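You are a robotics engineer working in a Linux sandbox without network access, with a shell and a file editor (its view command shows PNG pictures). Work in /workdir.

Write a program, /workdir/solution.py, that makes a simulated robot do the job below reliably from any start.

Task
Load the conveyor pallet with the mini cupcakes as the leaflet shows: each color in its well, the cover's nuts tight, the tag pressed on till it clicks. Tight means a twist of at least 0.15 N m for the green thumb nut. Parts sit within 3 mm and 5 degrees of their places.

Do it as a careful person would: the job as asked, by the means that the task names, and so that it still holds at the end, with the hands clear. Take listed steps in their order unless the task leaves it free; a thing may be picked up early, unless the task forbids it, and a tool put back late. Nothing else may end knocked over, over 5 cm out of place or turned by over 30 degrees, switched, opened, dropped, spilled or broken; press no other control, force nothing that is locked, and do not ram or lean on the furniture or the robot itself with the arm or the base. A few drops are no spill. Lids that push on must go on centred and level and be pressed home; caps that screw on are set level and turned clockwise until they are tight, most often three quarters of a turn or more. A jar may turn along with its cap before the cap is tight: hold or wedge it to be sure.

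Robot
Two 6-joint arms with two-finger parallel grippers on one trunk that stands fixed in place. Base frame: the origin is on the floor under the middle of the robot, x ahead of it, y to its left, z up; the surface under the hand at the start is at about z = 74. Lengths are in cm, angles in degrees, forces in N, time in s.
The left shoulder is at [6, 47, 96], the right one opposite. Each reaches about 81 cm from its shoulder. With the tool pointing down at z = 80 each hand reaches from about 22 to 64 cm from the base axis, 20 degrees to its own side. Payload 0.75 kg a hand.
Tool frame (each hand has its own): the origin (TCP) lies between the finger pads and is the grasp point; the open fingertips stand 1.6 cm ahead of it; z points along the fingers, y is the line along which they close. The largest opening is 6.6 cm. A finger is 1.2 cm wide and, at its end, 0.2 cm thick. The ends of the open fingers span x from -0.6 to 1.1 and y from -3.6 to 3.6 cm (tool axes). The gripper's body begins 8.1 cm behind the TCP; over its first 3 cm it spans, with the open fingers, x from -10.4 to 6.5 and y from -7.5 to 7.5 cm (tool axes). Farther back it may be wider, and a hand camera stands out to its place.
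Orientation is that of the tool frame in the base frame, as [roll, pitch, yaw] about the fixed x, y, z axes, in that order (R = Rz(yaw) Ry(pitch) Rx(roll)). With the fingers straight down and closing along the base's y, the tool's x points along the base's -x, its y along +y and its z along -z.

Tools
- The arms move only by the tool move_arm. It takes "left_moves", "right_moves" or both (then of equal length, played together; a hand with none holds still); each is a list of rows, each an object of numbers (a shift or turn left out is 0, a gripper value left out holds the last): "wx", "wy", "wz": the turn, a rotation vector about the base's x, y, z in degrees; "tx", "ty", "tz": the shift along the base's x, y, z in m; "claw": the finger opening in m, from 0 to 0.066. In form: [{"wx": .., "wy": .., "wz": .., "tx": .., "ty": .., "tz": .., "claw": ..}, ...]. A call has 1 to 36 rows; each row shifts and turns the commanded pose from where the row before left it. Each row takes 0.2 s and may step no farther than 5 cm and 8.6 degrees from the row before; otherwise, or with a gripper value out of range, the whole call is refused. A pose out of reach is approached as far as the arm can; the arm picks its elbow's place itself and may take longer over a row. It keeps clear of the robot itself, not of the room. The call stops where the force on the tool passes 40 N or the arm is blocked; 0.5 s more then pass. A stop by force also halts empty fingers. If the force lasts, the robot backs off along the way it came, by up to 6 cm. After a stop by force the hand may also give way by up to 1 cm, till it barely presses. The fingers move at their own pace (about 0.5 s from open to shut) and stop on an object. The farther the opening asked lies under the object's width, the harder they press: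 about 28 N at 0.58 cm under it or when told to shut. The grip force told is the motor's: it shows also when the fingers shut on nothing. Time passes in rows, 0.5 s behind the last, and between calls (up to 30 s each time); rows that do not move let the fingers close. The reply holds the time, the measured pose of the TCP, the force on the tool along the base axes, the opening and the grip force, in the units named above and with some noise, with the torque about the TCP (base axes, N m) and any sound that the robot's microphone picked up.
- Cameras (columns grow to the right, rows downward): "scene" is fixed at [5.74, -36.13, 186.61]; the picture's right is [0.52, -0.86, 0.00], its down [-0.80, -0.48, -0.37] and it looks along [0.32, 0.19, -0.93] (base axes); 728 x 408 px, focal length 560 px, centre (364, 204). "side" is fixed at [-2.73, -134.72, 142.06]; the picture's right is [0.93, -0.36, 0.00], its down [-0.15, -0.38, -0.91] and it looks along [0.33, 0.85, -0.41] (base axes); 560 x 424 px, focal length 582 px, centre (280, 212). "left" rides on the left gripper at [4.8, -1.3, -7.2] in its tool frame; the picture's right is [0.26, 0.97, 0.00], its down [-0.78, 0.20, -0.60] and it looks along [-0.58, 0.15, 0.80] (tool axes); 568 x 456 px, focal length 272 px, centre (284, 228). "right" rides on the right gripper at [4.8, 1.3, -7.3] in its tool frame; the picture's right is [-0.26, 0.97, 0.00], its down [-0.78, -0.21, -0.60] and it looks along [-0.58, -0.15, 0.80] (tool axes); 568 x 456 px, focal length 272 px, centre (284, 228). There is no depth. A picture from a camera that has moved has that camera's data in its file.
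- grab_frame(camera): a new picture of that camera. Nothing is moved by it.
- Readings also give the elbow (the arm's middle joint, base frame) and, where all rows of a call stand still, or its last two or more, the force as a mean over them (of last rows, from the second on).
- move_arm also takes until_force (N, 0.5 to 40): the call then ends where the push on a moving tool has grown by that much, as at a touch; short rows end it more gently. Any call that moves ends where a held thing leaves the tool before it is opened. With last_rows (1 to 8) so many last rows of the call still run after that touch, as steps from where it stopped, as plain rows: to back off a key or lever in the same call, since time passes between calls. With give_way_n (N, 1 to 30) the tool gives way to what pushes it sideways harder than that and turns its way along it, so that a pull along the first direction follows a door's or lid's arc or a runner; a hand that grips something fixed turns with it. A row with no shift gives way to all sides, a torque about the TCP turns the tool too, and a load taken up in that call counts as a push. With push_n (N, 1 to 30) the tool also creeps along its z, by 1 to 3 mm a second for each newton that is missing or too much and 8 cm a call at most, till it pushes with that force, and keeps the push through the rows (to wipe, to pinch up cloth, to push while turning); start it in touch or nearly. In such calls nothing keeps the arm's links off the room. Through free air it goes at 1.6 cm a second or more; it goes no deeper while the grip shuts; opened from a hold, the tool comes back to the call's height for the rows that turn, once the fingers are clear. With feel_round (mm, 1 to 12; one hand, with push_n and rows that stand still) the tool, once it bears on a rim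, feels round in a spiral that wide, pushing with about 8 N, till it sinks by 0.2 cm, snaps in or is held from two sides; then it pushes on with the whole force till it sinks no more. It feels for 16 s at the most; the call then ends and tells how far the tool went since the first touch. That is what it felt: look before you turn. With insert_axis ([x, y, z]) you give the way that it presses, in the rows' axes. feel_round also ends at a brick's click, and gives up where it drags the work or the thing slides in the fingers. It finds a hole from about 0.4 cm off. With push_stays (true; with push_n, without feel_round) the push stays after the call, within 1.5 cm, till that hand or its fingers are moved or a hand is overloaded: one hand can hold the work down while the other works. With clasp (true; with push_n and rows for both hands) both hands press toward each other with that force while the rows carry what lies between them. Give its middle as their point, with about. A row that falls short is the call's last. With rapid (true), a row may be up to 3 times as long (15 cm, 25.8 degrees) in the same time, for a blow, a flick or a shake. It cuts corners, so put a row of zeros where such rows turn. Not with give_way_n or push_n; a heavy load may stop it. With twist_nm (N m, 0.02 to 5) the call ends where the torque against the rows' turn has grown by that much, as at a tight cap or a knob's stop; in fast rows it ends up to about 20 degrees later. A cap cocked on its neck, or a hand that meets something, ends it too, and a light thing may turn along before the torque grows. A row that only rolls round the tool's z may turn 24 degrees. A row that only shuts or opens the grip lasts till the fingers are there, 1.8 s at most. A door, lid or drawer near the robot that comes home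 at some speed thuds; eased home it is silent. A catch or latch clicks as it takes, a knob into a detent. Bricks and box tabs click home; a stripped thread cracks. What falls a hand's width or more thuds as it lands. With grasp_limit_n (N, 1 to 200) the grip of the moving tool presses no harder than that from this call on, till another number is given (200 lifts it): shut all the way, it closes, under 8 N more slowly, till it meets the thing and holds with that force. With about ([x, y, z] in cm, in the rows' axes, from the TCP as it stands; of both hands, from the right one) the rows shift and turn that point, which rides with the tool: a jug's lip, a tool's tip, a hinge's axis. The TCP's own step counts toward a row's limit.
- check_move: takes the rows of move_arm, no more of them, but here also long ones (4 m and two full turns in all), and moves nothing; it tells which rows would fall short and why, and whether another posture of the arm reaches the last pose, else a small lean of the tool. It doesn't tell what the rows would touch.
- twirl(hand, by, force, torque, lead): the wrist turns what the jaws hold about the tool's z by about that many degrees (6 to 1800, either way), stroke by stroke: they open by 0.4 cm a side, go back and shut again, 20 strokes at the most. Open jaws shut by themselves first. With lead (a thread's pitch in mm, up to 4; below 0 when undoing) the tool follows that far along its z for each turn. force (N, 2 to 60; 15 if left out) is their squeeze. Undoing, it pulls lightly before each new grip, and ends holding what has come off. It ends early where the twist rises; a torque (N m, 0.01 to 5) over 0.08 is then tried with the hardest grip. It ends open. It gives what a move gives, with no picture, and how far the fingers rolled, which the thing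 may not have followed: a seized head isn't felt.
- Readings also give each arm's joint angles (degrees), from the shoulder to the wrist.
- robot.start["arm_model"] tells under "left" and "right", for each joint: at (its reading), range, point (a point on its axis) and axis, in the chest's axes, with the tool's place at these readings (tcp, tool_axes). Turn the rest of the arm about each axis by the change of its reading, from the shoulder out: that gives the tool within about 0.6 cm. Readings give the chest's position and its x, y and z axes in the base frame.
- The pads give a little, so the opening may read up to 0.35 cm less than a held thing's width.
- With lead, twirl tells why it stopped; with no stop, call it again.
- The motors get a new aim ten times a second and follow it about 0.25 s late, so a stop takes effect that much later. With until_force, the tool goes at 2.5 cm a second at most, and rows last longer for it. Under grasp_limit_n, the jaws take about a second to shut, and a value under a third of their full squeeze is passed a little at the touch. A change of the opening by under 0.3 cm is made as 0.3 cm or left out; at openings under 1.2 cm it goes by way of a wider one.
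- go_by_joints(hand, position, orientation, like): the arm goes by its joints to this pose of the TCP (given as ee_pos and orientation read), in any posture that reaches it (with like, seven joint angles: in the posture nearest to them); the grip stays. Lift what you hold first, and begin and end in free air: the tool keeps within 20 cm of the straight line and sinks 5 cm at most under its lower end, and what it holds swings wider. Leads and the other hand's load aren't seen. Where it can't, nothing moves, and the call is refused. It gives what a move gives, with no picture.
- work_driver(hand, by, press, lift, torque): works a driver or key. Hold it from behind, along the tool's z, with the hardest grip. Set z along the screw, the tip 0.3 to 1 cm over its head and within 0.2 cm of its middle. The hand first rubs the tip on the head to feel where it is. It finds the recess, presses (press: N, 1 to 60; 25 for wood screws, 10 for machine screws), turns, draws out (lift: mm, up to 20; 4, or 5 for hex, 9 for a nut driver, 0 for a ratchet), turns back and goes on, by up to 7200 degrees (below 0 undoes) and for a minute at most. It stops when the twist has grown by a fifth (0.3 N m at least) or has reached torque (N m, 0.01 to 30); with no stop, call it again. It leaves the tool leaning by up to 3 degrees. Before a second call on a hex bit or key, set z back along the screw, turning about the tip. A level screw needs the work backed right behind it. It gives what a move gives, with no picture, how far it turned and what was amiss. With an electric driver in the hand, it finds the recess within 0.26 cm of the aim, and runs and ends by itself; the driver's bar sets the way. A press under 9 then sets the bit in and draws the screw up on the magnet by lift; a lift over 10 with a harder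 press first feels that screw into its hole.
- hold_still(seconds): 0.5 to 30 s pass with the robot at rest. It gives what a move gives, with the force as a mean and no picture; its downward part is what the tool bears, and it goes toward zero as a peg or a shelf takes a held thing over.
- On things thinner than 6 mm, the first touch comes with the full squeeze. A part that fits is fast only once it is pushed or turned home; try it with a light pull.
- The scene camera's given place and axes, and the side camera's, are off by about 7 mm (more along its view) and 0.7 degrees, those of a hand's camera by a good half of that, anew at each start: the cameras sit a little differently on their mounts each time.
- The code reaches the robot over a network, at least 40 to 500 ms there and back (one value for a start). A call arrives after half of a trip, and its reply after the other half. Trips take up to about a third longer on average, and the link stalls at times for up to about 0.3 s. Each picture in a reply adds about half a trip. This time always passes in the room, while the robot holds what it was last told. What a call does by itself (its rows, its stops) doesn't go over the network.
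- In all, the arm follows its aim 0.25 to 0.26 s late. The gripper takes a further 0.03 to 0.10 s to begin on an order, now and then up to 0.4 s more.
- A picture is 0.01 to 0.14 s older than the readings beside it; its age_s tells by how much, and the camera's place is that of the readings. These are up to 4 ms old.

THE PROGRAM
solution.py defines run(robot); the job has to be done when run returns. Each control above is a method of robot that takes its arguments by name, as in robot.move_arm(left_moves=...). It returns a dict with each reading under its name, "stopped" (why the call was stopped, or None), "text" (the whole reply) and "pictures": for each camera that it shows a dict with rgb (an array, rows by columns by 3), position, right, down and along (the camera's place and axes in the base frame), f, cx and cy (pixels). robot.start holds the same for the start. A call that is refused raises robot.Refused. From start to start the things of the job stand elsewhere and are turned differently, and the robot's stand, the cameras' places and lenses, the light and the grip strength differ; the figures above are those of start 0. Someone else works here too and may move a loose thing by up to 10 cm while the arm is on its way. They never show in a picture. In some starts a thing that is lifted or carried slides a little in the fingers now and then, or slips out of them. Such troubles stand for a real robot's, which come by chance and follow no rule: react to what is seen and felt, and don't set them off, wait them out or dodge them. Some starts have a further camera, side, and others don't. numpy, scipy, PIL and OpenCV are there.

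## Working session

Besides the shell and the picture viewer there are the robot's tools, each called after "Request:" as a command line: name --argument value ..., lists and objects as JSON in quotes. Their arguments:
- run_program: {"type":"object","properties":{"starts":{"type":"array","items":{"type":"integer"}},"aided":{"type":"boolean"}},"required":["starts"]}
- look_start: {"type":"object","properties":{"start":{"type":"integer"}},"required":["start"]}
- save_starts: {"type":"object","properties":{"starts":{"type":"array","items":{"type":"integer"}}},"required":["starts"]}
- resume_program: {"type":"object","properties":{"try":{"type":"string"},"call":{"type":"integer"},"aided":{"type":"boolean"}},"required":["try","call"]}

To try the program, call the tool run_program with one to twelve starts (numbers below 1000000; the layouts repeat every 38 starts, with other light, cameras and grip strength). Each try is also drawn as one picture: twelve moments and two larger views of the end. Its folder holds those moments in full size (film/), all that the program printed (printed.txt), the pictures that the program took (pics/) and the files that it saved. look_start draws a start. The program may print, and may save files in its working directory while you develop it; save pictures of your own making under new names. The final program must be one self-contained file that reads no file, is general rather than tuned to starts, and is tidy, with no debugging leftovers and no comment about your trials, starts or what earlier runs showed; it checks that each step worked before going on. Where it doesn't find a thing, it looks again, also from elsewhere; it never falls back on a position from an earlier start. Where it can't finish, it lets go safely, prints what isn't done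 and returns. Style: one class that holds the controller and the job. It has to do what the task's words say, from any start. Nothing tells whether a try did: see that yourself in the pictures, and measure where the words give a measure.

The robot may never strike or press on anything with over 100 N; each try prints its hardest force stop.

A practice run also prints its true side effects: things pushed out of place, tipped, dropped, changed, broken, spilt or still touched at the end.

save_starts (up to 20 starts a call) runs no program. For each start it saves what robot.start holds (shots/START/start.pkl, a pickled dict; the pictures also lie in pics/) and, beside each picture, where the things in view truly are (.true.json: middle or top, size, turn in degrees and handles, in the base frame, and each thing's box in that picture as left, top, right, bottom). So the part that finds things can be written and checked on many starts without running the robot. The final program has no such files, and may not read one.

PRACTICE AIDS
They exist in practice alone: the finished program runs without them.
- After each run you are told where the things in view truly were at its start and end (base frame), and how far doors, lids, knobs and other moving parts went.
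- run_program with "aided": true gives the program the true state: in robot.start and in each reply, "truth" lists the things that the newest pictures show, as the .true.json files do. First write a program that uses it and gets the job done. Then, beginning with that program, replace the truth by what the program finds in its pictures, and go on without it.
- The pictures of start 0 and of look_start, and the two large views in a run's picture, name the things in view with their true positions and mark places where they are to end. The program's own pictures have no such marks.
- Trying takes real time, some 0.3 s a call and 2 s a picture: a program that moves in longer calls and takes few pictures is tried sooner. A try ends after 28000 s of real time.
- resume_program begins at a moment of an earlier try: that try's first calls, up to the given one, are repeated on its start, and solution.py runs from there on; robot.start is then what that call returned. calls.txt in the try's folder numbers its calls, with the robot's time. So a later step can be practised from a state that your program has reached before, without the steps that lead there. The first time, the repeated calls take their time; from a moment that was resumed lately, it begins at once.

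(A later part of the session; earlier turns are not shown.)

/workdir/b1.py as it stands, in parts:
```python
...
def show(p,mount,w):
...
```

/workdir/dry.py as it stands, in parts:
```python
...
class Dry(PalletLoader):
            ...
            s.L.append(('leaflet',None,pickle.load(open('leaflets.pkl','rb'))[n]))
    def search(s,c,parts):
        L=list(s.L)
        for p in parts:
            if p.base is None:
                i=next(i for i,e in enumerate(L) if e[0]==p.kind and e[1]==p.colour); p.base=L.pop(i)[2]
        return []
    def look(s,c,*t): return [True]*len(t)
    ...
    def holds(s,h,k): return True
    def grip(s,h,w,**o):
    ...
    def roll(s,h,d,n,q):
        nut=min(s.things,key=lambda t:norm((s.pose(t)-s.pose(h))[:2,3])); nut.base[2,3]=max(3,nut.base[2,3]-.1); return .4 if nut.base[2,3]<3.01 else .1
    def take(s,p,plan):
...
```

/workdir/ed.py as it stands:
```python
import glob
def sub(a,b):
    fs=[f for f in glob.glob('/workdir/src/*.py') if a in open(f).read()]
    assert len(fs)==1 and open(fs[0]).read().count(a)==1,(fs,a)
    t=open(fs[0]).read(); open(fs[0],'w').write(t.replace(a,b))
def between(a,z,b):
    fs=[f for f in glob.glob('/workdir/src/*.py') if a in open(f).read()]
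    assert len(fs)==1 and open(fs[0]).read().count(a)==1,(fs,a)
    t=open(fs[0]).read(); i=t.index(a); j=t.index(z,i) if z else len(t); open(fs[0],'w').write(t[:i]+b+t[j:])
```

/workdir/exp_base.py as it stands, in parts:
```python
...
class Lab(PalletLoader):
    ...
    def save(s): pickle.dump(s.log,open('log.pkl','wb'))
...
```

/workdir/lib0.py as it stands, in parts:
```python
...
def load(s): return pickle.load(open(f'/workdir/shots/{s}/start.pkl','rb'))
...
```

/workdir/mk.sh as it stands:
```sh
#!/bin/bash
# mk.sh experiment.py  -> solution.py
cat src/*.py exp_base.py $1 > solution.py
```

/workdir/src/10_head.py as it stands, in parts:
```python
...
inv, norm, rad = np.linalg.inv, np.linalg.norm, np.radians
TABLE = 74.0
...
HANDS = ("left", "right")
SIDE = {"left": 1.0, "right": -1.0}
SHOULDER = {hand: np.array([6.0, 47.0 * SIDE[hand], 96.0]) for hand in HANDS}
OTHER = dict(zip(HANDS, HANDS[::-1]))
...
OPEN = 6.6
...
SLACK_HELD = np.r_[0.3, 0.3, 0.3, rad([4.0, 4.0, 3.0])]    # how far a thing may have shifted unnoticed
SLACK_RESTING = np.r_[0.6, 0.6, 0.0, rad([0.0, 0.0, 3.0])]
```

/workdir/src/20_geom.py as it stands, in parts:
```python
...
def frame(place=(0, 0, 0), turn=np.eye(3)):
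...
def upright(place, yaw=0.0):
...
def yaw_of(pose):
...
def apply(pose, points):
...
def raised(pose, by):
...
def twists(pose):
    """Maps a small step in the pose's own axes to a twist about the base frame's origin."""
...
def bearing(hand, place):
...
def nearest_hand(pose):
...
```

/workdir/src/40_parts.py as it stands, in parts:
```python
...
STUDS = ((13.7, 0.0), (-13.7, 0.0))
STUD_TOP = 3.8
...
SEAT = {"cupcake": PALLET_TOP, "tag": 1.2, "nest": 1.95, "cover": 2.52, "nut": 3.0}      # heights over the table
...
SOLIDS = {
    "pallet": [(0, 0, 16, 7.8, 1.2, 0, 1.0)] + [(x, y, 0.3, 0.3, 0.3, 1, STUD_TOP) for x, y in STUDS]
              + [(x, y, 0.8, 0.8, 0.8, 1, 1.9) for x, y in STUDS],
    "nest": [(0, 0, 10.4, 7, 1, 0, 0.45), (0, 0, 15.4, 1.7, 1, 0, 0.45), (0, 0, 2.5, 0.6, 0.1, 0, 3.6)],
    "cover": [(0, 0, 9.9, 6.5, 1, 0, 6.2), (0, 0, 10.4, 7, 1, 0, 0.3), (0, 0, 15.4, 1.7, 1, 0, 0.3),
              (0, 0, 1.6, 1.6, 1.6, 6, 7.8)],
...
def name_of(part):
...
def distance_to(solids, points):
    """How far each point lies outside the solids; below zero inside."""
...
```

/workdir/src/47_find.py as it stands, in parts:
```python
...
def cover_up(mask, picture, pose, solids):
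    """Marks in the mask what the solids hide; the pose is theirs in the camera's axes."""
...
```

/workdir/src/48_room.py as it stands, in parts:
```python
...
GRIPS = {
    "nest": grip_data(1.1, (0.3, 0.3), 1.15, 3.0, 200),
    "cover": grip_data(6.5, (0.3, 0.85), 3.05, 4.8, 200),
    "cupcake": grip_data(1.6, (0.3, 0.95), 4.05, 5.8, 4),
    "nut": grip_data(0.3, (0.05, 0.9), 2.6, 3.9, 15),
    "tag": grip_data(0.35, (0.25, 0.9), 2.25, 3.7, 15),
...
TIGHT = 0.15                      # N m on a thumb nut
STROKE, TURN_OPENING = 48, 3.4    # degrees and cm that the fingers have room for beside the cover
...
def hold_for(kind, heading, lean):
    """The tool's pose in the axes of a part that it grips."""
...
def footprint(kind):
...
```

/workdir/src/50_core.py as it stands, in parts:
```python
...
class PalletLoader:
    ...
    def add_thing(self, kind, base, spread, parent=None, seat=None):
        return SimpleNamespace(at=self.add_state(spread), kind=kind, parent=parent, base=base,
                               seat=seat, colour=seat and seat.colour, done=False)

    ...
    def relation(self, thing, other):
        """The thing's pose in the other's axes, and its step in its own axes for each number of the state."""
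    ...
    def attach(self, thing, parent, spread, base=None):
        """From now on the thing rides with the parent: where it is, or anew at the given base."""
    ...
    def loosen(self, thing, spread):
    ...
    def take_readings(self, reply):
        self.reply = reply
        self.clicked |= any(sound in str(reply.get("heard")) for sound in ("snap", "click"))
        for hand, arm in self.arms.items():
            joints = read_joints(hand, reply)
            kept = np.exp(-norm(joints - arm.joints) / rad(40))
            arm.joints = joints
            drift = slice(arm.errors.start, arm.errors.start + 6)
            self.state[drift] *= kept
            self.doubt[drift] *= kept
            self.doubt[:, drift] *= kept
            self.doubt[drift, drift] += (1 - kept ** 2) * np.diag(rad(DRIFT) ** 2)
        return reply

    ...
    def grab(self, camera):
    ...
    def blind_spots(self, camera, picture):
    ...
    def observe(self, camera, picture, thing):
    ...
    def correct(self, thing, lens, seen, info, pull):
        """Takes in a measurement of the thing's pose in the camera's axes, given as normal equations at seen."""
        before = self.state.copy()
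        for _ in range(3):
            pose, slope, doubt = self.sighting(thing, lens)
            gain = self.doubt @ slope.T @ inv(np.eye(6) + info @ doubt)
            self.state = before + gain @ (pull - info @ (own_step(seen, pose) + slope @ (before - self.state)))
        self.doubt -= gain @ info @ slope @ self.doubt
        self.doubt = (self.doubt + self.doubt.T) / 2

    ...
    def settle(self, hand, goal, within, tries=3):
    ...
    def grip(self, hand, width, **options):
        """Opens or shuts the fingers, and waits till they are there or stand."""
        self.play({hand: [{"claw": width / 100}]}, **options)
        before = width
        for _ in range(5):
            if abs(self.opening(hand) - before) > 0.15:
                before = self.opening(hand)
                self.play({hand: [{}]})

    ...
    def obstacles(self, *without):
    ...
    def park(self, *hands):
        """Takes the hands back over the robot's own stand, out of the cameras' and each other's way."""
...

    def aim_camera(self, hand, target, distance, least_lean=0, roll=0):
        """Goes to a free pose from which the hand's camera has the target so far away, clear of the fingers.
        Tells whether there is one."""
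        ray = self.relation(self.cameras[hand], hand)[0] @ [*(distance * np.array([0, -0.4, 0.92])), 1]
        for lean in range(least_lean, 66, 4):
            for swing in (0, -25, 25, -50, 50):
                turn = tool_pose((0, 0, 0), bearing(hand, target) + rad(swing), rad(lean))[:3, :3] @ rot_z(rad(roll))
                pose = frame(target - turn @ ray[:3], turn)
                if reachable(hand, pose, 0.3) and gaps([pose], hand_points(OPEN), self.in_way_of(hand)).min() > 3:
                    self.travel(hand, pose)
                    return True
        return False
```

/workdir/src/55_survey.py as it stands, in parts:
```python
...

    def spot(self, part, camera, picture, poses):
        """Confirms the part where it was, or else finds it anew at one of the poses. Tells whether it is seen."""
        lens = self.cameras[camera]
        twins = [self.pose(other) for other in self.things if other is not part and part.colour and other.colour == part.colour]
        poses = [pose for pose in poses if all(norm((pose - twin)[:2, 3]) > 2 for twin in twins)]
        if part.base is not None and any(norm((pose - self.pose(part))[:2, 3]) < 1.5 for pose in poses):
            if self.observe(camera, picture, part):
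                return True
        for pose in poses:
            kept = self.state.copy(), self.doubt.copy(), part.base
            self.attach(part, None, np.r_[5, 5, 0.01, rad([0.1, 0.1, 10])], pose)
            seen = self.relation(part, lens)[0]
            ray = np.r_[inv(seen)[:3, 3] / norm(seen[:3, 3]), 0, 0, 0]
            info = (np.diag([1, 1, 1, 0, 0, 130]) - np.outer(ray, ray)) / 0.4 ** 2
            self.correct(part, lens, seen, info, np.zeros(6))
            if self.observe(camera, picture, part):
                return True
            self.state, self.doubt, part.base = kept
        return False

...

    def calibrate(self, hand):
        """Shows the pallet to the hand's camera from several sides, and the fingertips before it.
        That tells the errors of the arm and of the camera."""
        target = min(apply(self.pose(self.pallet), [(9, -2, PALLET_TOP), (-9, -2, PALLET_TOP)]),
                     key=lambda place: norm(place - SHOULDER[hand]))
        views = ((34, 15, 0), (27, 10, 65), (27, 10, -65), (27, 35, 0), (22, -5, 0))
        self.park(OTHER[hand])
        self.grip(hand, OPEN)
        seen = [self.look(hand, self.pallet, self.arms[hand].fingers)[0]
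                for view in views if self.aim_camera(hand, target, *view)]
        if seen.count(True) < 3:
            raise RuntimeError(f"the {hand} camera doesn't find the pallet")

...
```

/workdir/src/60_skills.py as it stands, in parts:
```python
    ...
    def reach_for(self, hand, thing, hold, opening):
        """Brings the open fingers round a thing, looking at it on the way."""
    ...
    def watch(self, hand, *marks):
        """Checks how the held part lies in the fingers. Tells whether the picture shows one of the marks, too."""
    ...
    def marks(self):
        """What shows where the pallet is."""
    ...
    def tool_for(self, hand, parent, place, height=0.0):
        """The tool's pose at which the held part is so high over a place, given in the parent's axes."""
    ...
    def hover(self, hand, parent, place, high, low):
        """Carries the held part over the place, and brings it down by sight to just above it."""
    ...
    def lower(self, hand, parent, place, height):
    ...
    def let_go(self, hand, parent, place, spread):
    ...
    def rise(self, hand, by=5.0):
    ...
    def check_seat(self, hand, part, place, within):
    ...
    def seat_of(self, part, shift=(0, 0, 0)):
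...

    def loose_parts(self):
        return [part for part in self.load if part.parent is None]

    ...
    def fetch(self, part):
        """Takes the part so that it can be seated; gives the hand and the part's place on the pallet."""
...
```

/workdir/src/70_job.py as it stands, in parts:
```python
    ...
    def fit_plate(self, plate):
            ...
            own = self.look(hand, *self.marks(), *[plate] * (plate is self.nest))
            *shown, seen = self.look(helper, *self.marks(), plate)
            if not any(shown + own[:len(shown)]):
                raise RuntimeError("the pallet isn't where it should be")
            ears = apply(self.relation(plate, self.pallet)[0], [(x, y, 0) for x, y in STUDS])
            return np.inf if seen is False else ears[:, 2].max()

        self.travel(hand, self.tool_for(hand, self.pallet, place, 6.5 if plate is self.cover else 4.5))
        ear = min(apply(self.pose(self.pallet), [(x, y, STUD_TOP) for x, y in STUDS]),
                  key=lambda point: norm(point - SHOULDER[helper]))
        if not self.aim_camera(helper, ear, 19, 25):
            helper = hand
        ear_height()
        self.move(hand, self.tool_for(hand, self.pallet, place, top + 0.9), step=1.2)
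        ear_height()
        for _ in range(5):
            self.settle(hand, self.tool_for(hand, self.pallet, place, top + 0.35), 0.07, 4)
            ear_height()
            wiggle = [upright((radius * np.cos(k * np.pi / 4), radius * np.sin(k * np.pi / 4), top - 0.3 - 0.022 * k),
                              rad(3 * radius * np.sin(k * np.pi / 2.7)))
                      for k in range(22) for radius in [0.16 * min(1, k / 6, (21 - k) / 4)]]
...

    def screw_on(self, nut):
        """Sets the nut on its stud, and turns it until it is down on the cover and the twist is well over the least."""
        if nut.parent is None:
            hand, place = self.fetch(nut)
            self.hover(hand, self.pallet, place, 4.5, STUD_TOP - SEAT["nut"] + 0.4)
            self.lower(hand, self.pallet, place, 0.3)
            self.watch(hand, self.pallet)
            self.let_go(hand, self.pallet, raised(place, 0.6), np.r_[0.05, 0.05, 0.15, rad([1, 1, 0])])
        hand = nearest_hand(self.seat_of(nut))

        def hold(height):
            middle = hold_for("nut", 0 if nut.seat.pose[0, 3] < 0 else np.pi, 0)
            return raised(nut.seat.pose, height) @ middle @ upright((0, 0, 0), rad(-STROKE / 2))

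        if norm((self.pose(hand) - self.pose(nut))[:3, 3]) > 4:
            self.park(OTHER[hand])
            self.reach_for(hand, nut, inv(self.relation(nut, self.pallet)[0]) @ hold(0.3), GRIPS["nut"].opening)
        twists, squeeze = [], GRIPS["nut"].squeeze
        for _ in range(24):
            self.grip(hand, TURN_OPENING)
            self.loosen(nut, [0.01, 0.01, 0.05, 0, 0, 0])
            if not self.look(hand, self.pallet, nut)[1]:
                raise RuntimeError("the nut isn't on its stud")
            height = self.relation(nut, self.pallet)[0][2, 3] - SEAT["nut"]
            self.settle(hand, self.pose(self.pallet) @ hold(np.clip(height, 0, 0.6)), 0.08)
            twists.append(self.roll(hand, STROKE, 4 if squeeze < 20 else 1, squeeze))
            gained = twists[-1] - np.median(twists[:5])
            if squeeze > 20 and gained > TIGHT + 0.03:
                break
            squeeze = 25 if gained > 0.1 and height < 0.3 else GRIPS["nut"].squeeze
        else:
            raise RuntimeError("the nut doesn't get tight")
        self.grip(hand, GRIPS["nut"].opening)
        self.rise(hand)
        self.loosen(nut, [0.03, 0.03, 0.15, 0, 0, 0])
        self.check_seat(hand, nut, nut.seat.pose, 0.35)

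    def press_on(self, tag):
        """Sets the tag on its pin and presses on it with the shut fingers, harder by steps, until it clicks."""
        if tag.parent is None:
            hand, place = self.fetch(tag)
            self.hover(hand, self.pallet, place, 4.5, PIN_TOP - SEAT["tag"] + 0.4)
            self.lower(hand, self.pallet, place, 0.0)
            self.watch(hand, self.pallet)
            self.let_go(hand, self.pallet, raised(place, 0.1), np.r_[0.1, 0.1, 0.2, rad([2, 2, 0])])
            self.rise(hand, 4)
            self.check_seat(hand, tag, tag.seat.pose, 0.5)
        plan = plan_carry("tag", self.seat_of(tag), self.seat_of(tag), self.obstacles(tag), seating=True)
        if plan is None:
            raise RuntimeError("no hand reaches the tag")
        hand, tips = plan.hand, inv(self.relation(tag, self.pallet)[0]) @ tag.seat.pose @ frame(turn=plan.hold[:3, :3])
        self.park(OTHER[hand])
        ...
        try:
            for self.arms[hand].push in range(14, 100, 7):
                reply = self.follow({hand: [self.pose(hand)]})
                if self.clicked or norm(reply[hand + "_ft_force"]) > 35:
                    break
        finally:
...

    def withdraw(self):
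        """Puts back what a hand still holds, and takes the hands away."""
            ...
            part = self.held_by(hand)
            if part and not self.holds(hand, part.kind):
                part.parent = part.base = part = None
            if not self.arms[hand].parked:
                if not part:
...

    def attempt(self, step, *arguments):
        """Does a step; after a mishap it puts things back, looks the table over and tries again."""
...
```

```bash
cd /workdir && cat > p1.py <<'EOF'
from ed import *
# sounds
sub('''        self.clicked |= any(sound in str(reply.get("heard")) for sound in ("snap", "click"))
''','''        self.clicked |= any(sound in reply["text"].partition("heard:")[2] for sound in ("snap", "click"))
''')
# nut
between('    def screw_on(self, nut):','    def press_on(self, tag):','''    def screw_on(self, nut):
        """Sets the nut on its stud, and turns it until it is down on the cover and the twist is well over the least."""
        if not self.over_seat(nut):
            hand, place = self.fetch(nut)
            self.hover(hand, self.pallet, place, 4.5, STUD_TOP - SEAT["nut"] + 0.4)
            self.lower(hand, self.pallet, place, 0.3)
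            self.watch(hand, self.pallet)
            self.let_go(hand, self.pallet, raised(place, 0.6), np.r_[0.05, 0.05, 0.15, rad([1, 1, 0])])
            nut.heights, nut.twists = [], []
        hand = nearest_hand(self.seat_of(nut))
        hold = (raised(nut.seat.pose, 0.1) @ hold_for("nut", 0 if nut.seat.pose[0, 3] < 0 else np.pi, 0)
                @ upright((0, 0, 0), rad(-STROKE / 2)))
        if norm((self.pose(hand) - self.pose(nut))[:3, 3]) > 4:
            self.park(OTHER[hand])
            self.reach_for(hand, nut, inv(self.relation(nut, self.pallet)[0]) @ hold, GRIPS["nut"].opening)
        self.loosen(self.pallet, [0.1, 0.1, 0, 0, 0, rad(0.4)])
        self.loosen(nut, [0, 0, 0.4, 0, 0, 0])
        state, doubt = self.state.copy(), self.doubt.copy()
        for _ in range(30):
            self.grip(hand, TURN_OPENING)
            self.state, self.doubt = state.copy(), doubt.copy()         # the same view again adds no knowledge
            if not self.look(hand, self.pallet, nut)[1]:
                raise RuntimeError("the nut isn't on its stud")
            nut.heights.append(self.relation(nut, self.pallet)[0][2, 3])
            self.settle(hand, self.pose(self.pallet) @ hold, 0.1)
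            if self.turn_nut(hand, nut):
                break
        else:
            raise RuntimeError("the nut doesn't get tight")
        self.grip(hand, GRIPS["nut"].opening)
        self.rise(hand)
        self.check_seat(hand, nut, nut.seat.pose, 0.5)

    def turn_nut(self, hand, nut):
        """Light strokes while the nut runs free, a firm one once it bears. Tells whether it is tight.
        The twist of the first strokes is the wrist's own friction."""
        friction = np.median(nut.twists[:6] or [0])
        bears = nut.heights[0] - nut.heights[-1] > 0.33 and max(nut.twists[6:] or [0]) > friction + 0.09
        nut.twists.append(self.roll(hand, STROKE, *((1, 25) if bears else (4, GRIPS["nut"].squeeze))))
        return bears and nut.twists[-1] > friction + TIGHT + 0.04

''')
sub('''        if tag.parent is None:
            hand, place = self.fetch(tag)''','''        if not self.over_seat(tag):
            hand, place = self.fetch(tag)''')
sub('''    def loose_parts(self):''','''    def over_seat(self, part):
        return part.parent is self.pallet and norm((self.pose(part) - self.seat_of(part))[:2, 3]) < 0.4

    def loose_parts(self):''')
sub('''                               seat=seat, colour=seat and seat.colour, done=False)''',
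    '''                               seat=seat, colour=seat and seat.colour, done=False, heights=[], twists=[])''')
sub('''        try:
            for self.arms[hand].push in range(14, 100, 7):
                reply''','''        try:
            for push in range(14, 100, 7):
                self.arms[hand].push = push
                reply''')
# helper view
sub('''    def aim_camera(self, hand, target, distance, least_lean=0, roll=0):''','''    def aim_camera(self, hand, target, distance, least_lean=0, roll=0, swings=(0, -25, 25, -50, 50)):''')
sub('''            for swing in (0, -25, 25, -50, 50):
''','''            for swing in swings:
''')
sub('''        ear = min(apply(self.pose(self.pallet), [(x, y, STUD_TOP) for x, y in STUDS]),
                  key=lambda point: norm(point - SHOULDER[helper]))
        if not self.aim_camera(helper, ear, 19, 25):
            helper = hand
''','''        end = min(apply(self.pose(self.pallet), [(0.75 * x, y, STUD_TOP) for x, y in STUDS]),
                  key=lambda point: norm(point - SHOULDER[helper]))
        slant = bearing(helper, end) - yaw_of(self.pose(self.pallet))
        across = [swing for swing in (0, -15, 15, -30, 30) if abs(np.sin(slant + rad(swing))) > 0.55]
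        self.grip(helper, OPEN)
        if not any(self.aim_camera(helper, end, distance, 29, swings=across) for distance in (21, 25, 29)):
            helper = hand
''')
sub('''        for _ in range(5):
            self.settle(hand, self.tool_for(hand, self.pallet, place, top + 0.35)''','''        for _ in range(3):
            self.settle(hand, self.tool_for(hand, self.pallet, place, top + 0.35)''')
# lost parts
between('    def spot(self, part, camera, picture, poses):','    def calibrate(self, hand):','''    def over_pallet(self, part, pose):
        return part.seat is not None and self.pallet.base is not None and distance_to(
            SOLIDS["pallet"][:1], apply(inv(self.pose(self.pallet)), [[*pose[:2, 3], TABLE + 0.5]]))[0] < 0

    def spot(self, part, camera, picture, poses):
        """Confirms the part where it was, or else finds it anew at one of the poses. Tells whether it is seen."""
        lens = self.cameras[camera]
        twins = [self.pose(other) for other in self.things if other is not part and part.colour and other.colour == part.colour]
        poses = [pose for pose in poses if all(norm((pose - twin)[:2, 3]) > 2 for twin in twins)]
        if part.base is not None and any(norm((pose - self.pose(part))[:2, 3]) < 1.5 for pose in poses):
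            if self.observe(camera, picture, part):
                return True
        for pose in poses:
            kept, high = (self.state.copy(), self.doubt.copy(), part.base), self.over_pallet(part, pose)
            self.attach(part, None, np.r_[5, 5, 0.01, rad([0.1, 0.1, 10])] + high * SLACK_FALLEN, pose)
            seen = self.relation(part, lens)[0]
            ray = np.r_[inv(seen)[:3, 3] / norm(seen[:3, 3]), 0, 0, 0]
            info = (np.diag([1, 1, 1, 0, 0, 130]) - np.outer(ray, ray)) / 0.4 ** 2
            if high:
                part.base = pose @ frame(ray[:3] / ray[2] * 1.5)
                seen = self.relation(part, lens)[0]
            self.correct(part, lens, seen, info, np.zeros(6))
            if self.observe(camera, picture, part):
                return True
            self.state, self.doubt, part.base = kept
        return False

    def search(self, camera, parts, on_pallet=False):
        """Looks for the parts on the table, or on the pallet too, and gives those that the picture doesn't show."""
        picture, unseen = self.grab(camera), []
        mask, lens = self.blind_spots(camera, picture), self.cameras[camera]
        for part in self.parts:
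            if part in parts:
                find = find_by_colour if part.colour else find_by_outline
                if not self.spot(part, camera, picture, find(picture, self.pose(lens), mask, part)):
                    unseen.append(part)
            hides = part is self.cover or not part.colour and part.parent is None and not (on_pallet and part is self.pallet)
            if hides and part.base is not None:
                cover_up(mask, picture, self.relation(part, lens)[0], SOLIDS[part.kind])
        return unseen

    def recheck(self, part):
        """Looks closely at a part that was left on the pallet, and forgets its place if it isn't there."""
        hand = nearest_hand(self.pose(part))
        self.grip(hand, OPEN)
        for lean in (10, 30):
            if self.aim_camera(hand, self.pose(part)[:3, 3], 24, lean) and self.look(hand, *self.marks(), part)[-1]:
                break
        else:
            part.parent = part.base = None
        self.park(hand)

    def survey(self):
        """Finds all that isn't seated: with the fixed cameras, and then with the hands' own."""
        self.park(*HANDS)
        for part in self.load:
            if part.parent and not part.done:
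                self.recheck(part)
        unseen = [part for part in self.parts if part.parent is None]
        for camera in sorted(set(self.cameras) - set(HANDS)):
            unseen = unseen and self.search(camera, unseen)
        for hand in HANDS:
            for x, y in ((33, 12), (52, 8), (52, 32), (35, 40)):
                if unseen and self.aim_camera(hand, np.array([x, y * SIDE[hand], TABLE]), 34, 10):
                    unseen = self.search(hand, unseen)
            if unseen and self.pallet.base is not None and self.aim_camera(hand, self.pose(self.pallet)[:3, 3], 30, 5):
                unseen = self.search(hand, unseen, on_pallet=True)
            self.park(hand)
        lost = [name_of(part) for part in self.parts if part.base is None and part is not self.leaflet]
        if lost:
            raise RuntimeError("can't find the " + ", the ".join(lost))
        if self.table is None:
            known = np.vstack([apply(pose, footprint(kind)) for kind, pose in self.obstacles()])
            self.table = known[:, :2].min(0), known[:, :2].max(0)

''')
sub('''SLACK_RESTING = np.r_[0.6, 0.6, 0.0, rad([0.0, 0.0, 3.0])]
''','''SLACK_RESTING = np.r_[0.6, 0.6, 0.0, rad([0.0, 0.0, 3.0])]
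SLACK_FALLEN = np.r_[0.8, 0.8, 0.8, rad([5.0, 5.0, 4.0])]
''')
sub('''            if part and not self.holds(hand, part.kind):
                part.parent = part.base = part = None
''','''            if part and not self.holds(hand, part.kind):
                part = self.lose(part)
''')
sub('''    def withdraw(self):''','''    def lose(self, part):
        """A part that has left the fingers is sought anew; over the pallet, first right under where it was."""
        pose = self.pose(part)
        if self.over_pallet(part, pose):
            under = upright([*pose[:2, 3], TABLE + SEAT[part.kind] + 0.3], yaw_of(pose))
            self.attach(part, self.pallet, SLACK_FALLEN, inv(self.pose(self.pallet)) @ under)
        else:
            part.parent = part.base = None

    def withdraw(self):''')
EOF
python3 p1.py && sed -i 's/def search(s,c,parts):/def search(s,c,parts,on_pallet=False):/' dry.py && sed -i 's/nut.base\[2,3\]=max(3,nut.base\[2,3\]-.1)/nut.base[2,3]=max(3,nut.base[2,3]-.053)/' dry.py && cat d1.py | head -5 && python3 dry.py 9 12 26
```

```text
from tools import *
from lib0 import truth
KIND={'conveyor pallet':'pallet','nest plate':'nest','clear cover':'cover','green thumb nut':'nut','orange tag':'tag'}
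def layout(s):
    out=[]
9 20s br*:R0(0.7) wh*:R0(0.7) SLIDE[-9.  3.][6, 0] ne:R0(0.7) pi:R12(3.3) br:R0(2.7) wh:R0(4.3) wh:L0(2.7) br:R6(3.1) pi:R0(2.7) co:L18(2.8) gr:R0(3.6) gr:L0(3.6) or:R6(3.4) 
12 21s br*:L0(0.7) br*:R0(0.7) or*:R0(3.5) SLIDE[-9.   1.5][6, 0] ne:R0(0.8) pi:R18(4.0) wh:R6(3.8) br:R0(2.7) br:L6(3.0) wh:L0(2.7) pi:R0(2.7) co:L12(2.4) gr:L0(3.5) gr*:L18(5.1) gr:R0(3.8) or:R6(3.4) 
26 16s gr*:L30(8.0) SLIDE[-1.5  3. ][0, 0] ne:R0(0.8) pi:R18(3.7) wh:R6(3.7) br:R0(2.8) wh:L0(2.9) br:R6(3.1) pi:R0(2.7) co:L24(3.7) gr:L0(3.5) gr:R0(4.5) or:R6(3.5) 
```

```bash
cd /workdir && cat > e2.py <<'EOF'

def run(robot):
    s=Lab(robot)
    try:
        s.attempt(s.get_ready)
        s.attempt(s.press_on,s.load[-1])
        s.withdraw()
    finally: s.save()
EOF
./mk.sh e2.py
```

```text
(no output)
```

Request:
run_program --starts '[26,24,7]' --aided true

```text
start 26: the program ran to its end; ended at 128 s after 73 calls; force stops 0; side effects: none; picture: runs/026_start26/film.png
truly, at the start (base frame, cm): conveyor pallet middle [46.5, -8.5, 75.9], turned -90.0 degrees; nest plate middle [47.0, -49.6, 75.8], turned -30.0 degrees; pink mini cupcake middle [45.2, -29.7, 76.7], turned 22.0 degrees; white mini cupcake middle [24.4, 1.7, 76.7], turned 179.0 degrees; brown mini cupcake middle [24.2, -21.0, 76.7], turned 57.0 degrees; white mini cupcake middle [30.9, -12.2, 76.7], turned 81.0 degrees; brown mini cupcake middle [32.2, 0.5, 76.7], turned -27.0 degrees; pink mini cupcake middle [33.9, -26.6, 76.7], turned 74.0 degrees; clear cover middle [51.0, 25.4, 77.9], turned 1.0 degrees; green thumb nut middle [48.2, 14.2, 74.8], turned -74.0 degrees; green thumb nut middle [58.4, 1.6, 74.8], turned -136.0 degrees; orange tag middle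 [59.9, -25.9, 74.9], turned 9.0 degrees
truly, at the end (base frame, cm): conveyor pallet middle [46.5, -8.5, 75.9], turned -90.0 degrees; nest plate middle [47.0, -49.6, 75.8], turned -30.0 degrees; pink mini cupcake middle [45.2, -29.7, 76.7], turned 22.0 degrees; white mini cupcake middle [24.4, 1.7, 76.7], turned 179.0 degrees; brown mini cupcake middle [24.2, -21.0, 76.7], turned 57.0 degrees; white mini cupcake middle [30.9, -12.2, 76.7], turned 81.0 degrees; brown mini cupcake middle [32.2, 0.5, 76.7], turned -27.0 degrees; pink mini cupcake middle [33.9, -26.6, 76.7], turned 74.0 degrees; clear cover middle [51.0, 25.4, 77.9], turned 1.0 degrees; green thumb nut middle [48.2, 14.2, 74.8], turned -74.0 degrees; green thumb nut middle [58.4, 1.6, 74.8], turned -136.0 degrees; orange tag middle [40.9, -22.3, 76.1], turned -23.0 degrees

start 24: the program ran to its end; ended at 128 s after 73 calls; force stops 0; side effects: none; picture: runs/026_start24/film.png
truly, at the start (base frame, cm): conveyor pallet middle [46.5, -3.5, 75.9], turned -90.0 degrees; nest plate middle [39.4, -43.1, 75.8], turned -29.0 degrees; pink mini cupcake middle [40.9, -25.0, 76.7], turned -20.0 degrees; white mini cupcake middle [30.8, 17.2, 76.7], turned 100.0 degrees; brown mini cupcake middle [31.8, 0.1, 76.7], turned 179.0 degrees; white mini cupcake middle [32.7, -14.1, 76.7], turned 111.0 degrees; brown mini cupcake middle [24.3, -4.6, 76.7], turned -42.0 degrees; pink mini cupcake middle [31.2, -23.5, 76.7], turned 92.0 degrees; clear cover middle [38.5, 38.2, 77.9], turned -54.0 degrees; green thumb nut middle [53.2, 15.8, 74.8], turned -107.0 degrees; green thumb nut middle [41.0, 16.4, 74.8], turned 65.0 degrees; orange tag middle [47.6, -24.7, 74.9], turned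 85.0 degrees; cupcake pallet leaflet middle [69.6, -9.6, 87.3], turned -90.0 degrees
truly, at the end (base frame, cm): conveyor pallet middle [46.5, -3.5, 75.9], turned -90.0 degrees; nest plate middle [39.4, -43.1, 75.8], turned -29.0 degrees; pink mini cupcake middle [40.9, -25.0, 76.7], turned -20.0 degrees; white mini cupcake middle [30.8, 17.2, 76.7], turned 100.0 degrees; brown mini cupcake middle [31.8, 0.1, 76.7], turned 179.0 degrees; white mini cupcake middle [32.7, -14.1, 76.7], turned 111.0 degrees; brown mini cupcake middle [24.3, -4.6, 76.7], turned -42.0 degrees; pink mini cupcake middle [31.2, -23.5, 76.7], turned 92.0 degrees; clear cover middle [38.5, 38.2, 77.9], turned -54.0 degrees; green thumb nut middle [53.2, 15.8, 74.8], turned -107.0 degrees; green thumb nut middle [41.0, 16.4, 74.8], turned 65.0 degrees; orange tag middle [40.9, -17.3, 76.1], turned 106.0 degrees

start 7: the program ran to its end; ended at 127 s after 71 calls; force stops 0; side effects: none; picture: runs/026_start7/film.png
truly, at the start (base frame, cm): conveyor pallet middle [42.3, -7.8, 75.9], turned -91.0 degrees; nest plate middle [41.0, -51.0, 75.8], turned -68.0 degrees; pink mini cupcake middle [23.6, -5.9, 76.7], turned 102.0 degrees; white mini cupcake middle [26.7, 4.7, 76.7], turned 28.0 degrees; brown mini cupcake middle [26.8, -21.9, 76.7], turned 79.0 degrees; white mini cupcake middle [25.2, -14.0, 76.7], turned -66.0 degrees; brown mini cupcake middle [36.5, 13.8, 76.7], turned 110.0 degrees; pink mini cupcake middle [41.8, -28.8, 76.7], turned 156.0 degrees; clear cover middle [43.3, 33.4, 77.9], turned 14.0 degrees; green thumb nut middle [43.2, 17.4, 74.8], turned -160.0 degrees; green thumb nut middle [53.9, 9.3, 74.8], turned -78.0 degrees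; orange tag middle [55.1, -8.6, 74.9], turned 70.0 degrees; cupcake pallet leaflet middle [69.6, -11.7, 87.3], turned -87.0 degrees
truly, at the end (base frame, cm): conveyor pallet middle [42.3, -7.8, 75.9], turned -91.0 degrees; nest plate middle [41.0, -51.0, 75.8], turned -68.0 degrees; pink mini cupcake middle [23.6, -5.9, 76.7], turned 102.0 degrees; white mini cupcake middle [26.7, 4.7, 76.7], turned 28.0 degrees; brown mini cupcake middle [26.8, -21.9, 76.7], turned 79.0 degrees; white mini cupcake middle [25.2, -14.0, 76.7], turned -66.0 degrees; brown mini cupcake middle [36.5, 13.8, 76.7], turned 110.0 degrees; pink mini cupcake middle [41.8, -28.8, 76.7], turned 156.0 degrees; clear cover middle [43.3, 33.4, 77.9], turned 14.0 degrees; green thumb nut middle [43.2, 17.4, 74.8], turned -160.0 degrees; green thumb nut middle [53.9, 9.3, 74.8], turned -78.0 degrees; orange tag middle [36.4, -21.5, 76.1], turned 70.0 degrees
```

```bash
cd /workdir; sed -n '/== press_on/,$p' runs/026_start26/log.txt | tail -28 | cut -c1-200; for n in 24 7; do grep "push\|!!!" runs/026_start$n/log.txt | cut -c1-200; done
```

```text
   #17 watch right orange tag ok p1.00 l103 s0 true [40.8, -22.3, 77.5] tilt 0 off [ 0.34  0.12 -0.24] rel [ 0.29 -0.05  2.28] tl 0.1
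t89 settle<hover<press_on right [ 41.23 -22.06  78.69] err [0.21 0.11 0.05] [ 0.2 -0.5  0.2] F [-2.9, -0.9, -1.1] w 2.31 
t90 settle<hover<press_on right [ 41.23 -22.06  78.69] err [ 0.08 -0.04  0.11] [-0.  -0.2 -0.2] F [-1.3, -0.4, -2.1] w 2.31 
t92 settle<hover<press_on right [ 41.23 -22.06  78.69] err [-0.14 -0.11  0.07] [-0.3  0.5 -0.2] F [3.7, 2.8, -0.5] w 2.31 
t94 lower<press_on<attempt right [ 41.23 -22.06  77.49] err [-0.14 -0.02 -0.2 ] [-0.   0.3 -0. ] F [-3.4, -2.5, 0.2] w 2.31 
   #18 watch right pallet ok p1.00 l432 s1 true [46.5, -8.5, 75.9] tilt 0 off [0.23 0.18 0.  ]
   #18 watch right orange tag ok p1.00 l99 s1 true [41.0, -22.2, 76.7] tilt 10 off [ 0.34  0.09 -0.4 ] rel [ 0.29 -0.07  2.28] tl 0.1
t98 rise<press_on<attempt right [ 41.41 -22.04  81.71] err [-0.    0.04  0.17] [0.1 0.1 0.1] F [3.4, 2.5, -1.4] w 3.72 
   #19 check_seat right pallet ok p1.00 l491 s0 true [46.5, -8.5, 75.9] tilt 0 off [0.22 0.17 0.  ]
   #19 check_seat right orange tag ok p1.00 l188 s2 true [40.9, -22.3, 76.2] tilt 0 off [ 0.25  0.1  -0.23] rel [13.82 -5.59  1.07] tl 0.8
t103 travel<reach_for<press_on right [ 41.39 -22.03  88.17] err [ 0.    0.04 -0.05] [-0.   0.3  0. ] F [1.3, 1.7, -0.9] w 0.08 
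   #20 reach_for right orange tag ok p1.00 l126 s1 true [40.9, -22.3, 76.2] tilt 0 off [ 0.25  0.11 -0.23] rel [13.82 -5.58  1.07] tl 1.7
t105 reach_for<press_on<attempt right [ 41.26 -22.05  83.67] err [ 0.06  0.17 -0.09] [ 0.2 -0.2 -0.1] F [-2.4, -0.9, -0.1] w 0.08 
   #21 reach_for right orange tag ok p1.00 l156 s0 true [40.9, -22.3, 76.2] tilt 0 off [ 0.26  0.1  -0.26] rel [13.82 -5.57  1.05] tl 1.7
t108 reach_for<press_on<attempt right [ 41.34 -22.03  79.15] err [-0.15  0.02 -0.04] [-0.2  0.2 -0.1] F [0.4, 0.2, -0.5] w 0.08 
   #22 reach_for right orange tag ok p1.00 l133 s1 true [40.9, -22.3, 76.2] tilt 0 off [ 0.28  0.12 -0.3 ] rel [13.81 -5.56  1.01] tl 1.5
t110 settle<reach_for<press_on right [ 41.38 -22.01  79.11] err [ 0.08  0.   -0.04] [-0.1 -0.1  0.2] F [-1.8, -1.0, -0.2] w 0.08 
t111 press_on<attempt<run right [ 41.3  -22.02  78.71] err [ 0.02  0.   -0.04] [-0.  -0.   0.1] F [-2.8, -1.8, -0.4] w 0.08 
t113 press_on<attempt<run right [ 41.28 -22.02  78.74] err [-0.03 -0.02  0.02] [-0.   0.1  0.1] F [-2.4, -1.5, 7.0] w 0.08 push 14
t114 press_on<attempt<run right [ 41.31 -22.    78.72] err [-0.   -0.    0.02] [0.2 0.1 0. ] F [-3.3, -2.9, 10.3] w 0.08 push 21
!!! t116 press_on<attempt<run None snap ['heard: snap']
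t116 press_on<attempt<run right [ 41.31 -22.    78.7 ] err [0.02 0.01 0.09] [ 0.2 -0.2  0. ] F [-3.8, -2.5, 16.5] w 0.08 push 28
t118 rise<press_on<attempt right [ 41.29 -22.01  83.61] err [-0.05  0.02  0.07] [ 0.1 -0.   0.2] F [0.0, 0.2, -1.1] w 0.08 
   #23 check_seat right pallet ok p1.00 l475 s0 true [46.5, -8.5, 75.9] tilt 0 off [0.2  0.14 0.  ]
   #23 check_seat right orange tag ok p1.00 l158 s1 true [40.9, -22.3, 76.1] tilt 0 off [ 0.25  0.09 -0.19] rel [13.81 -5.57  1.02] tl 1.7
== WITHDRAW
t123 rise<withdraw<withdraw right [ 41.41 -22.    87.57] err [0.01 0.02 0.06] [-0.   0.1  0.1] F [1.5, 1.5, -0.3] w 4.88 
t128 travel<park<withdraw right [  1.  -19.5 100. ] err [ 0.11  0.07 -0.07] [ 0.   0.  -0.2] F [-0.2, 0.3, -0.9] w 4.88 
t111 press_on<attempt<run right [ 40.88 -16.78  78.77] err [-0.   -0.01  0.02] [-0.2 -0.1  0.1] F [0.2, 0.6, 7.7] w 0.0 push 14
t113 press_on<attempt<run right [ 40.88 -16.77  78.75] err [ 0.01 -0.   -0.  ] [-0.1 -0.1  0.1] F [0.4, -0.4, 10.5] w 0.0 push 21
t114 press_on<attempt<run right [ 40.87 -16.77  78.75] err [-0.   -0.    0.02] [-0.1 -0.   0.1] F [1.3, 0.8, 15.0] w 0.0 push 28
!!! t116 press_on<attempt<run None snap ['heard: snap']
t116 press_on<attempt<run right [ 40.88 -16.77  78.73] err [-0.03  0.02  0.09] [-0.1 -0.   0.1] F [3.1, 1.6, 19.0] w 0.0 push 35
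t110 press_on<attempt<run right [ 36.45 -21.64  78.73] err [0.03 0.04 0.01] [ 0.1 -0.1 -0.1] F [0.2, 1.9, 4.8] w 0.0 push 14
t111 press_on<attempt<run right [ 36.42 -21.67  78.72] err [0.01 0.   0.02] [-0.   0.  -0.1] F [2.5, 3.3, 8.3] w 0.0 push 21
t113 press_on<attempt<run right [ 36.41 -21.67  78.7 ] err [-0.01  0.01  0.03] [-0.2 -0.  -0.1] F [3.7, 4.3, 13.3] w 0.0 push 28
!!! t114 press_on<attempt<run None snap ['heard: snap']
t114 press_on<attempt<run right [ 36.42 -21.69  78.67] err [-0.03 -0.04  0.09] [-0.1  0.1 -0. ] F [1.2, 0.6, 14.2] w 0.0 push 35
```

```bash
cd /workdir && python3 - <<'EOF'
from ed import *
sub('''reply["text"].partition("heard:")[2]''','''str(reply.get("heard"))''')
EOF
./mk.sh e0.py
```

```text
(no output)
```

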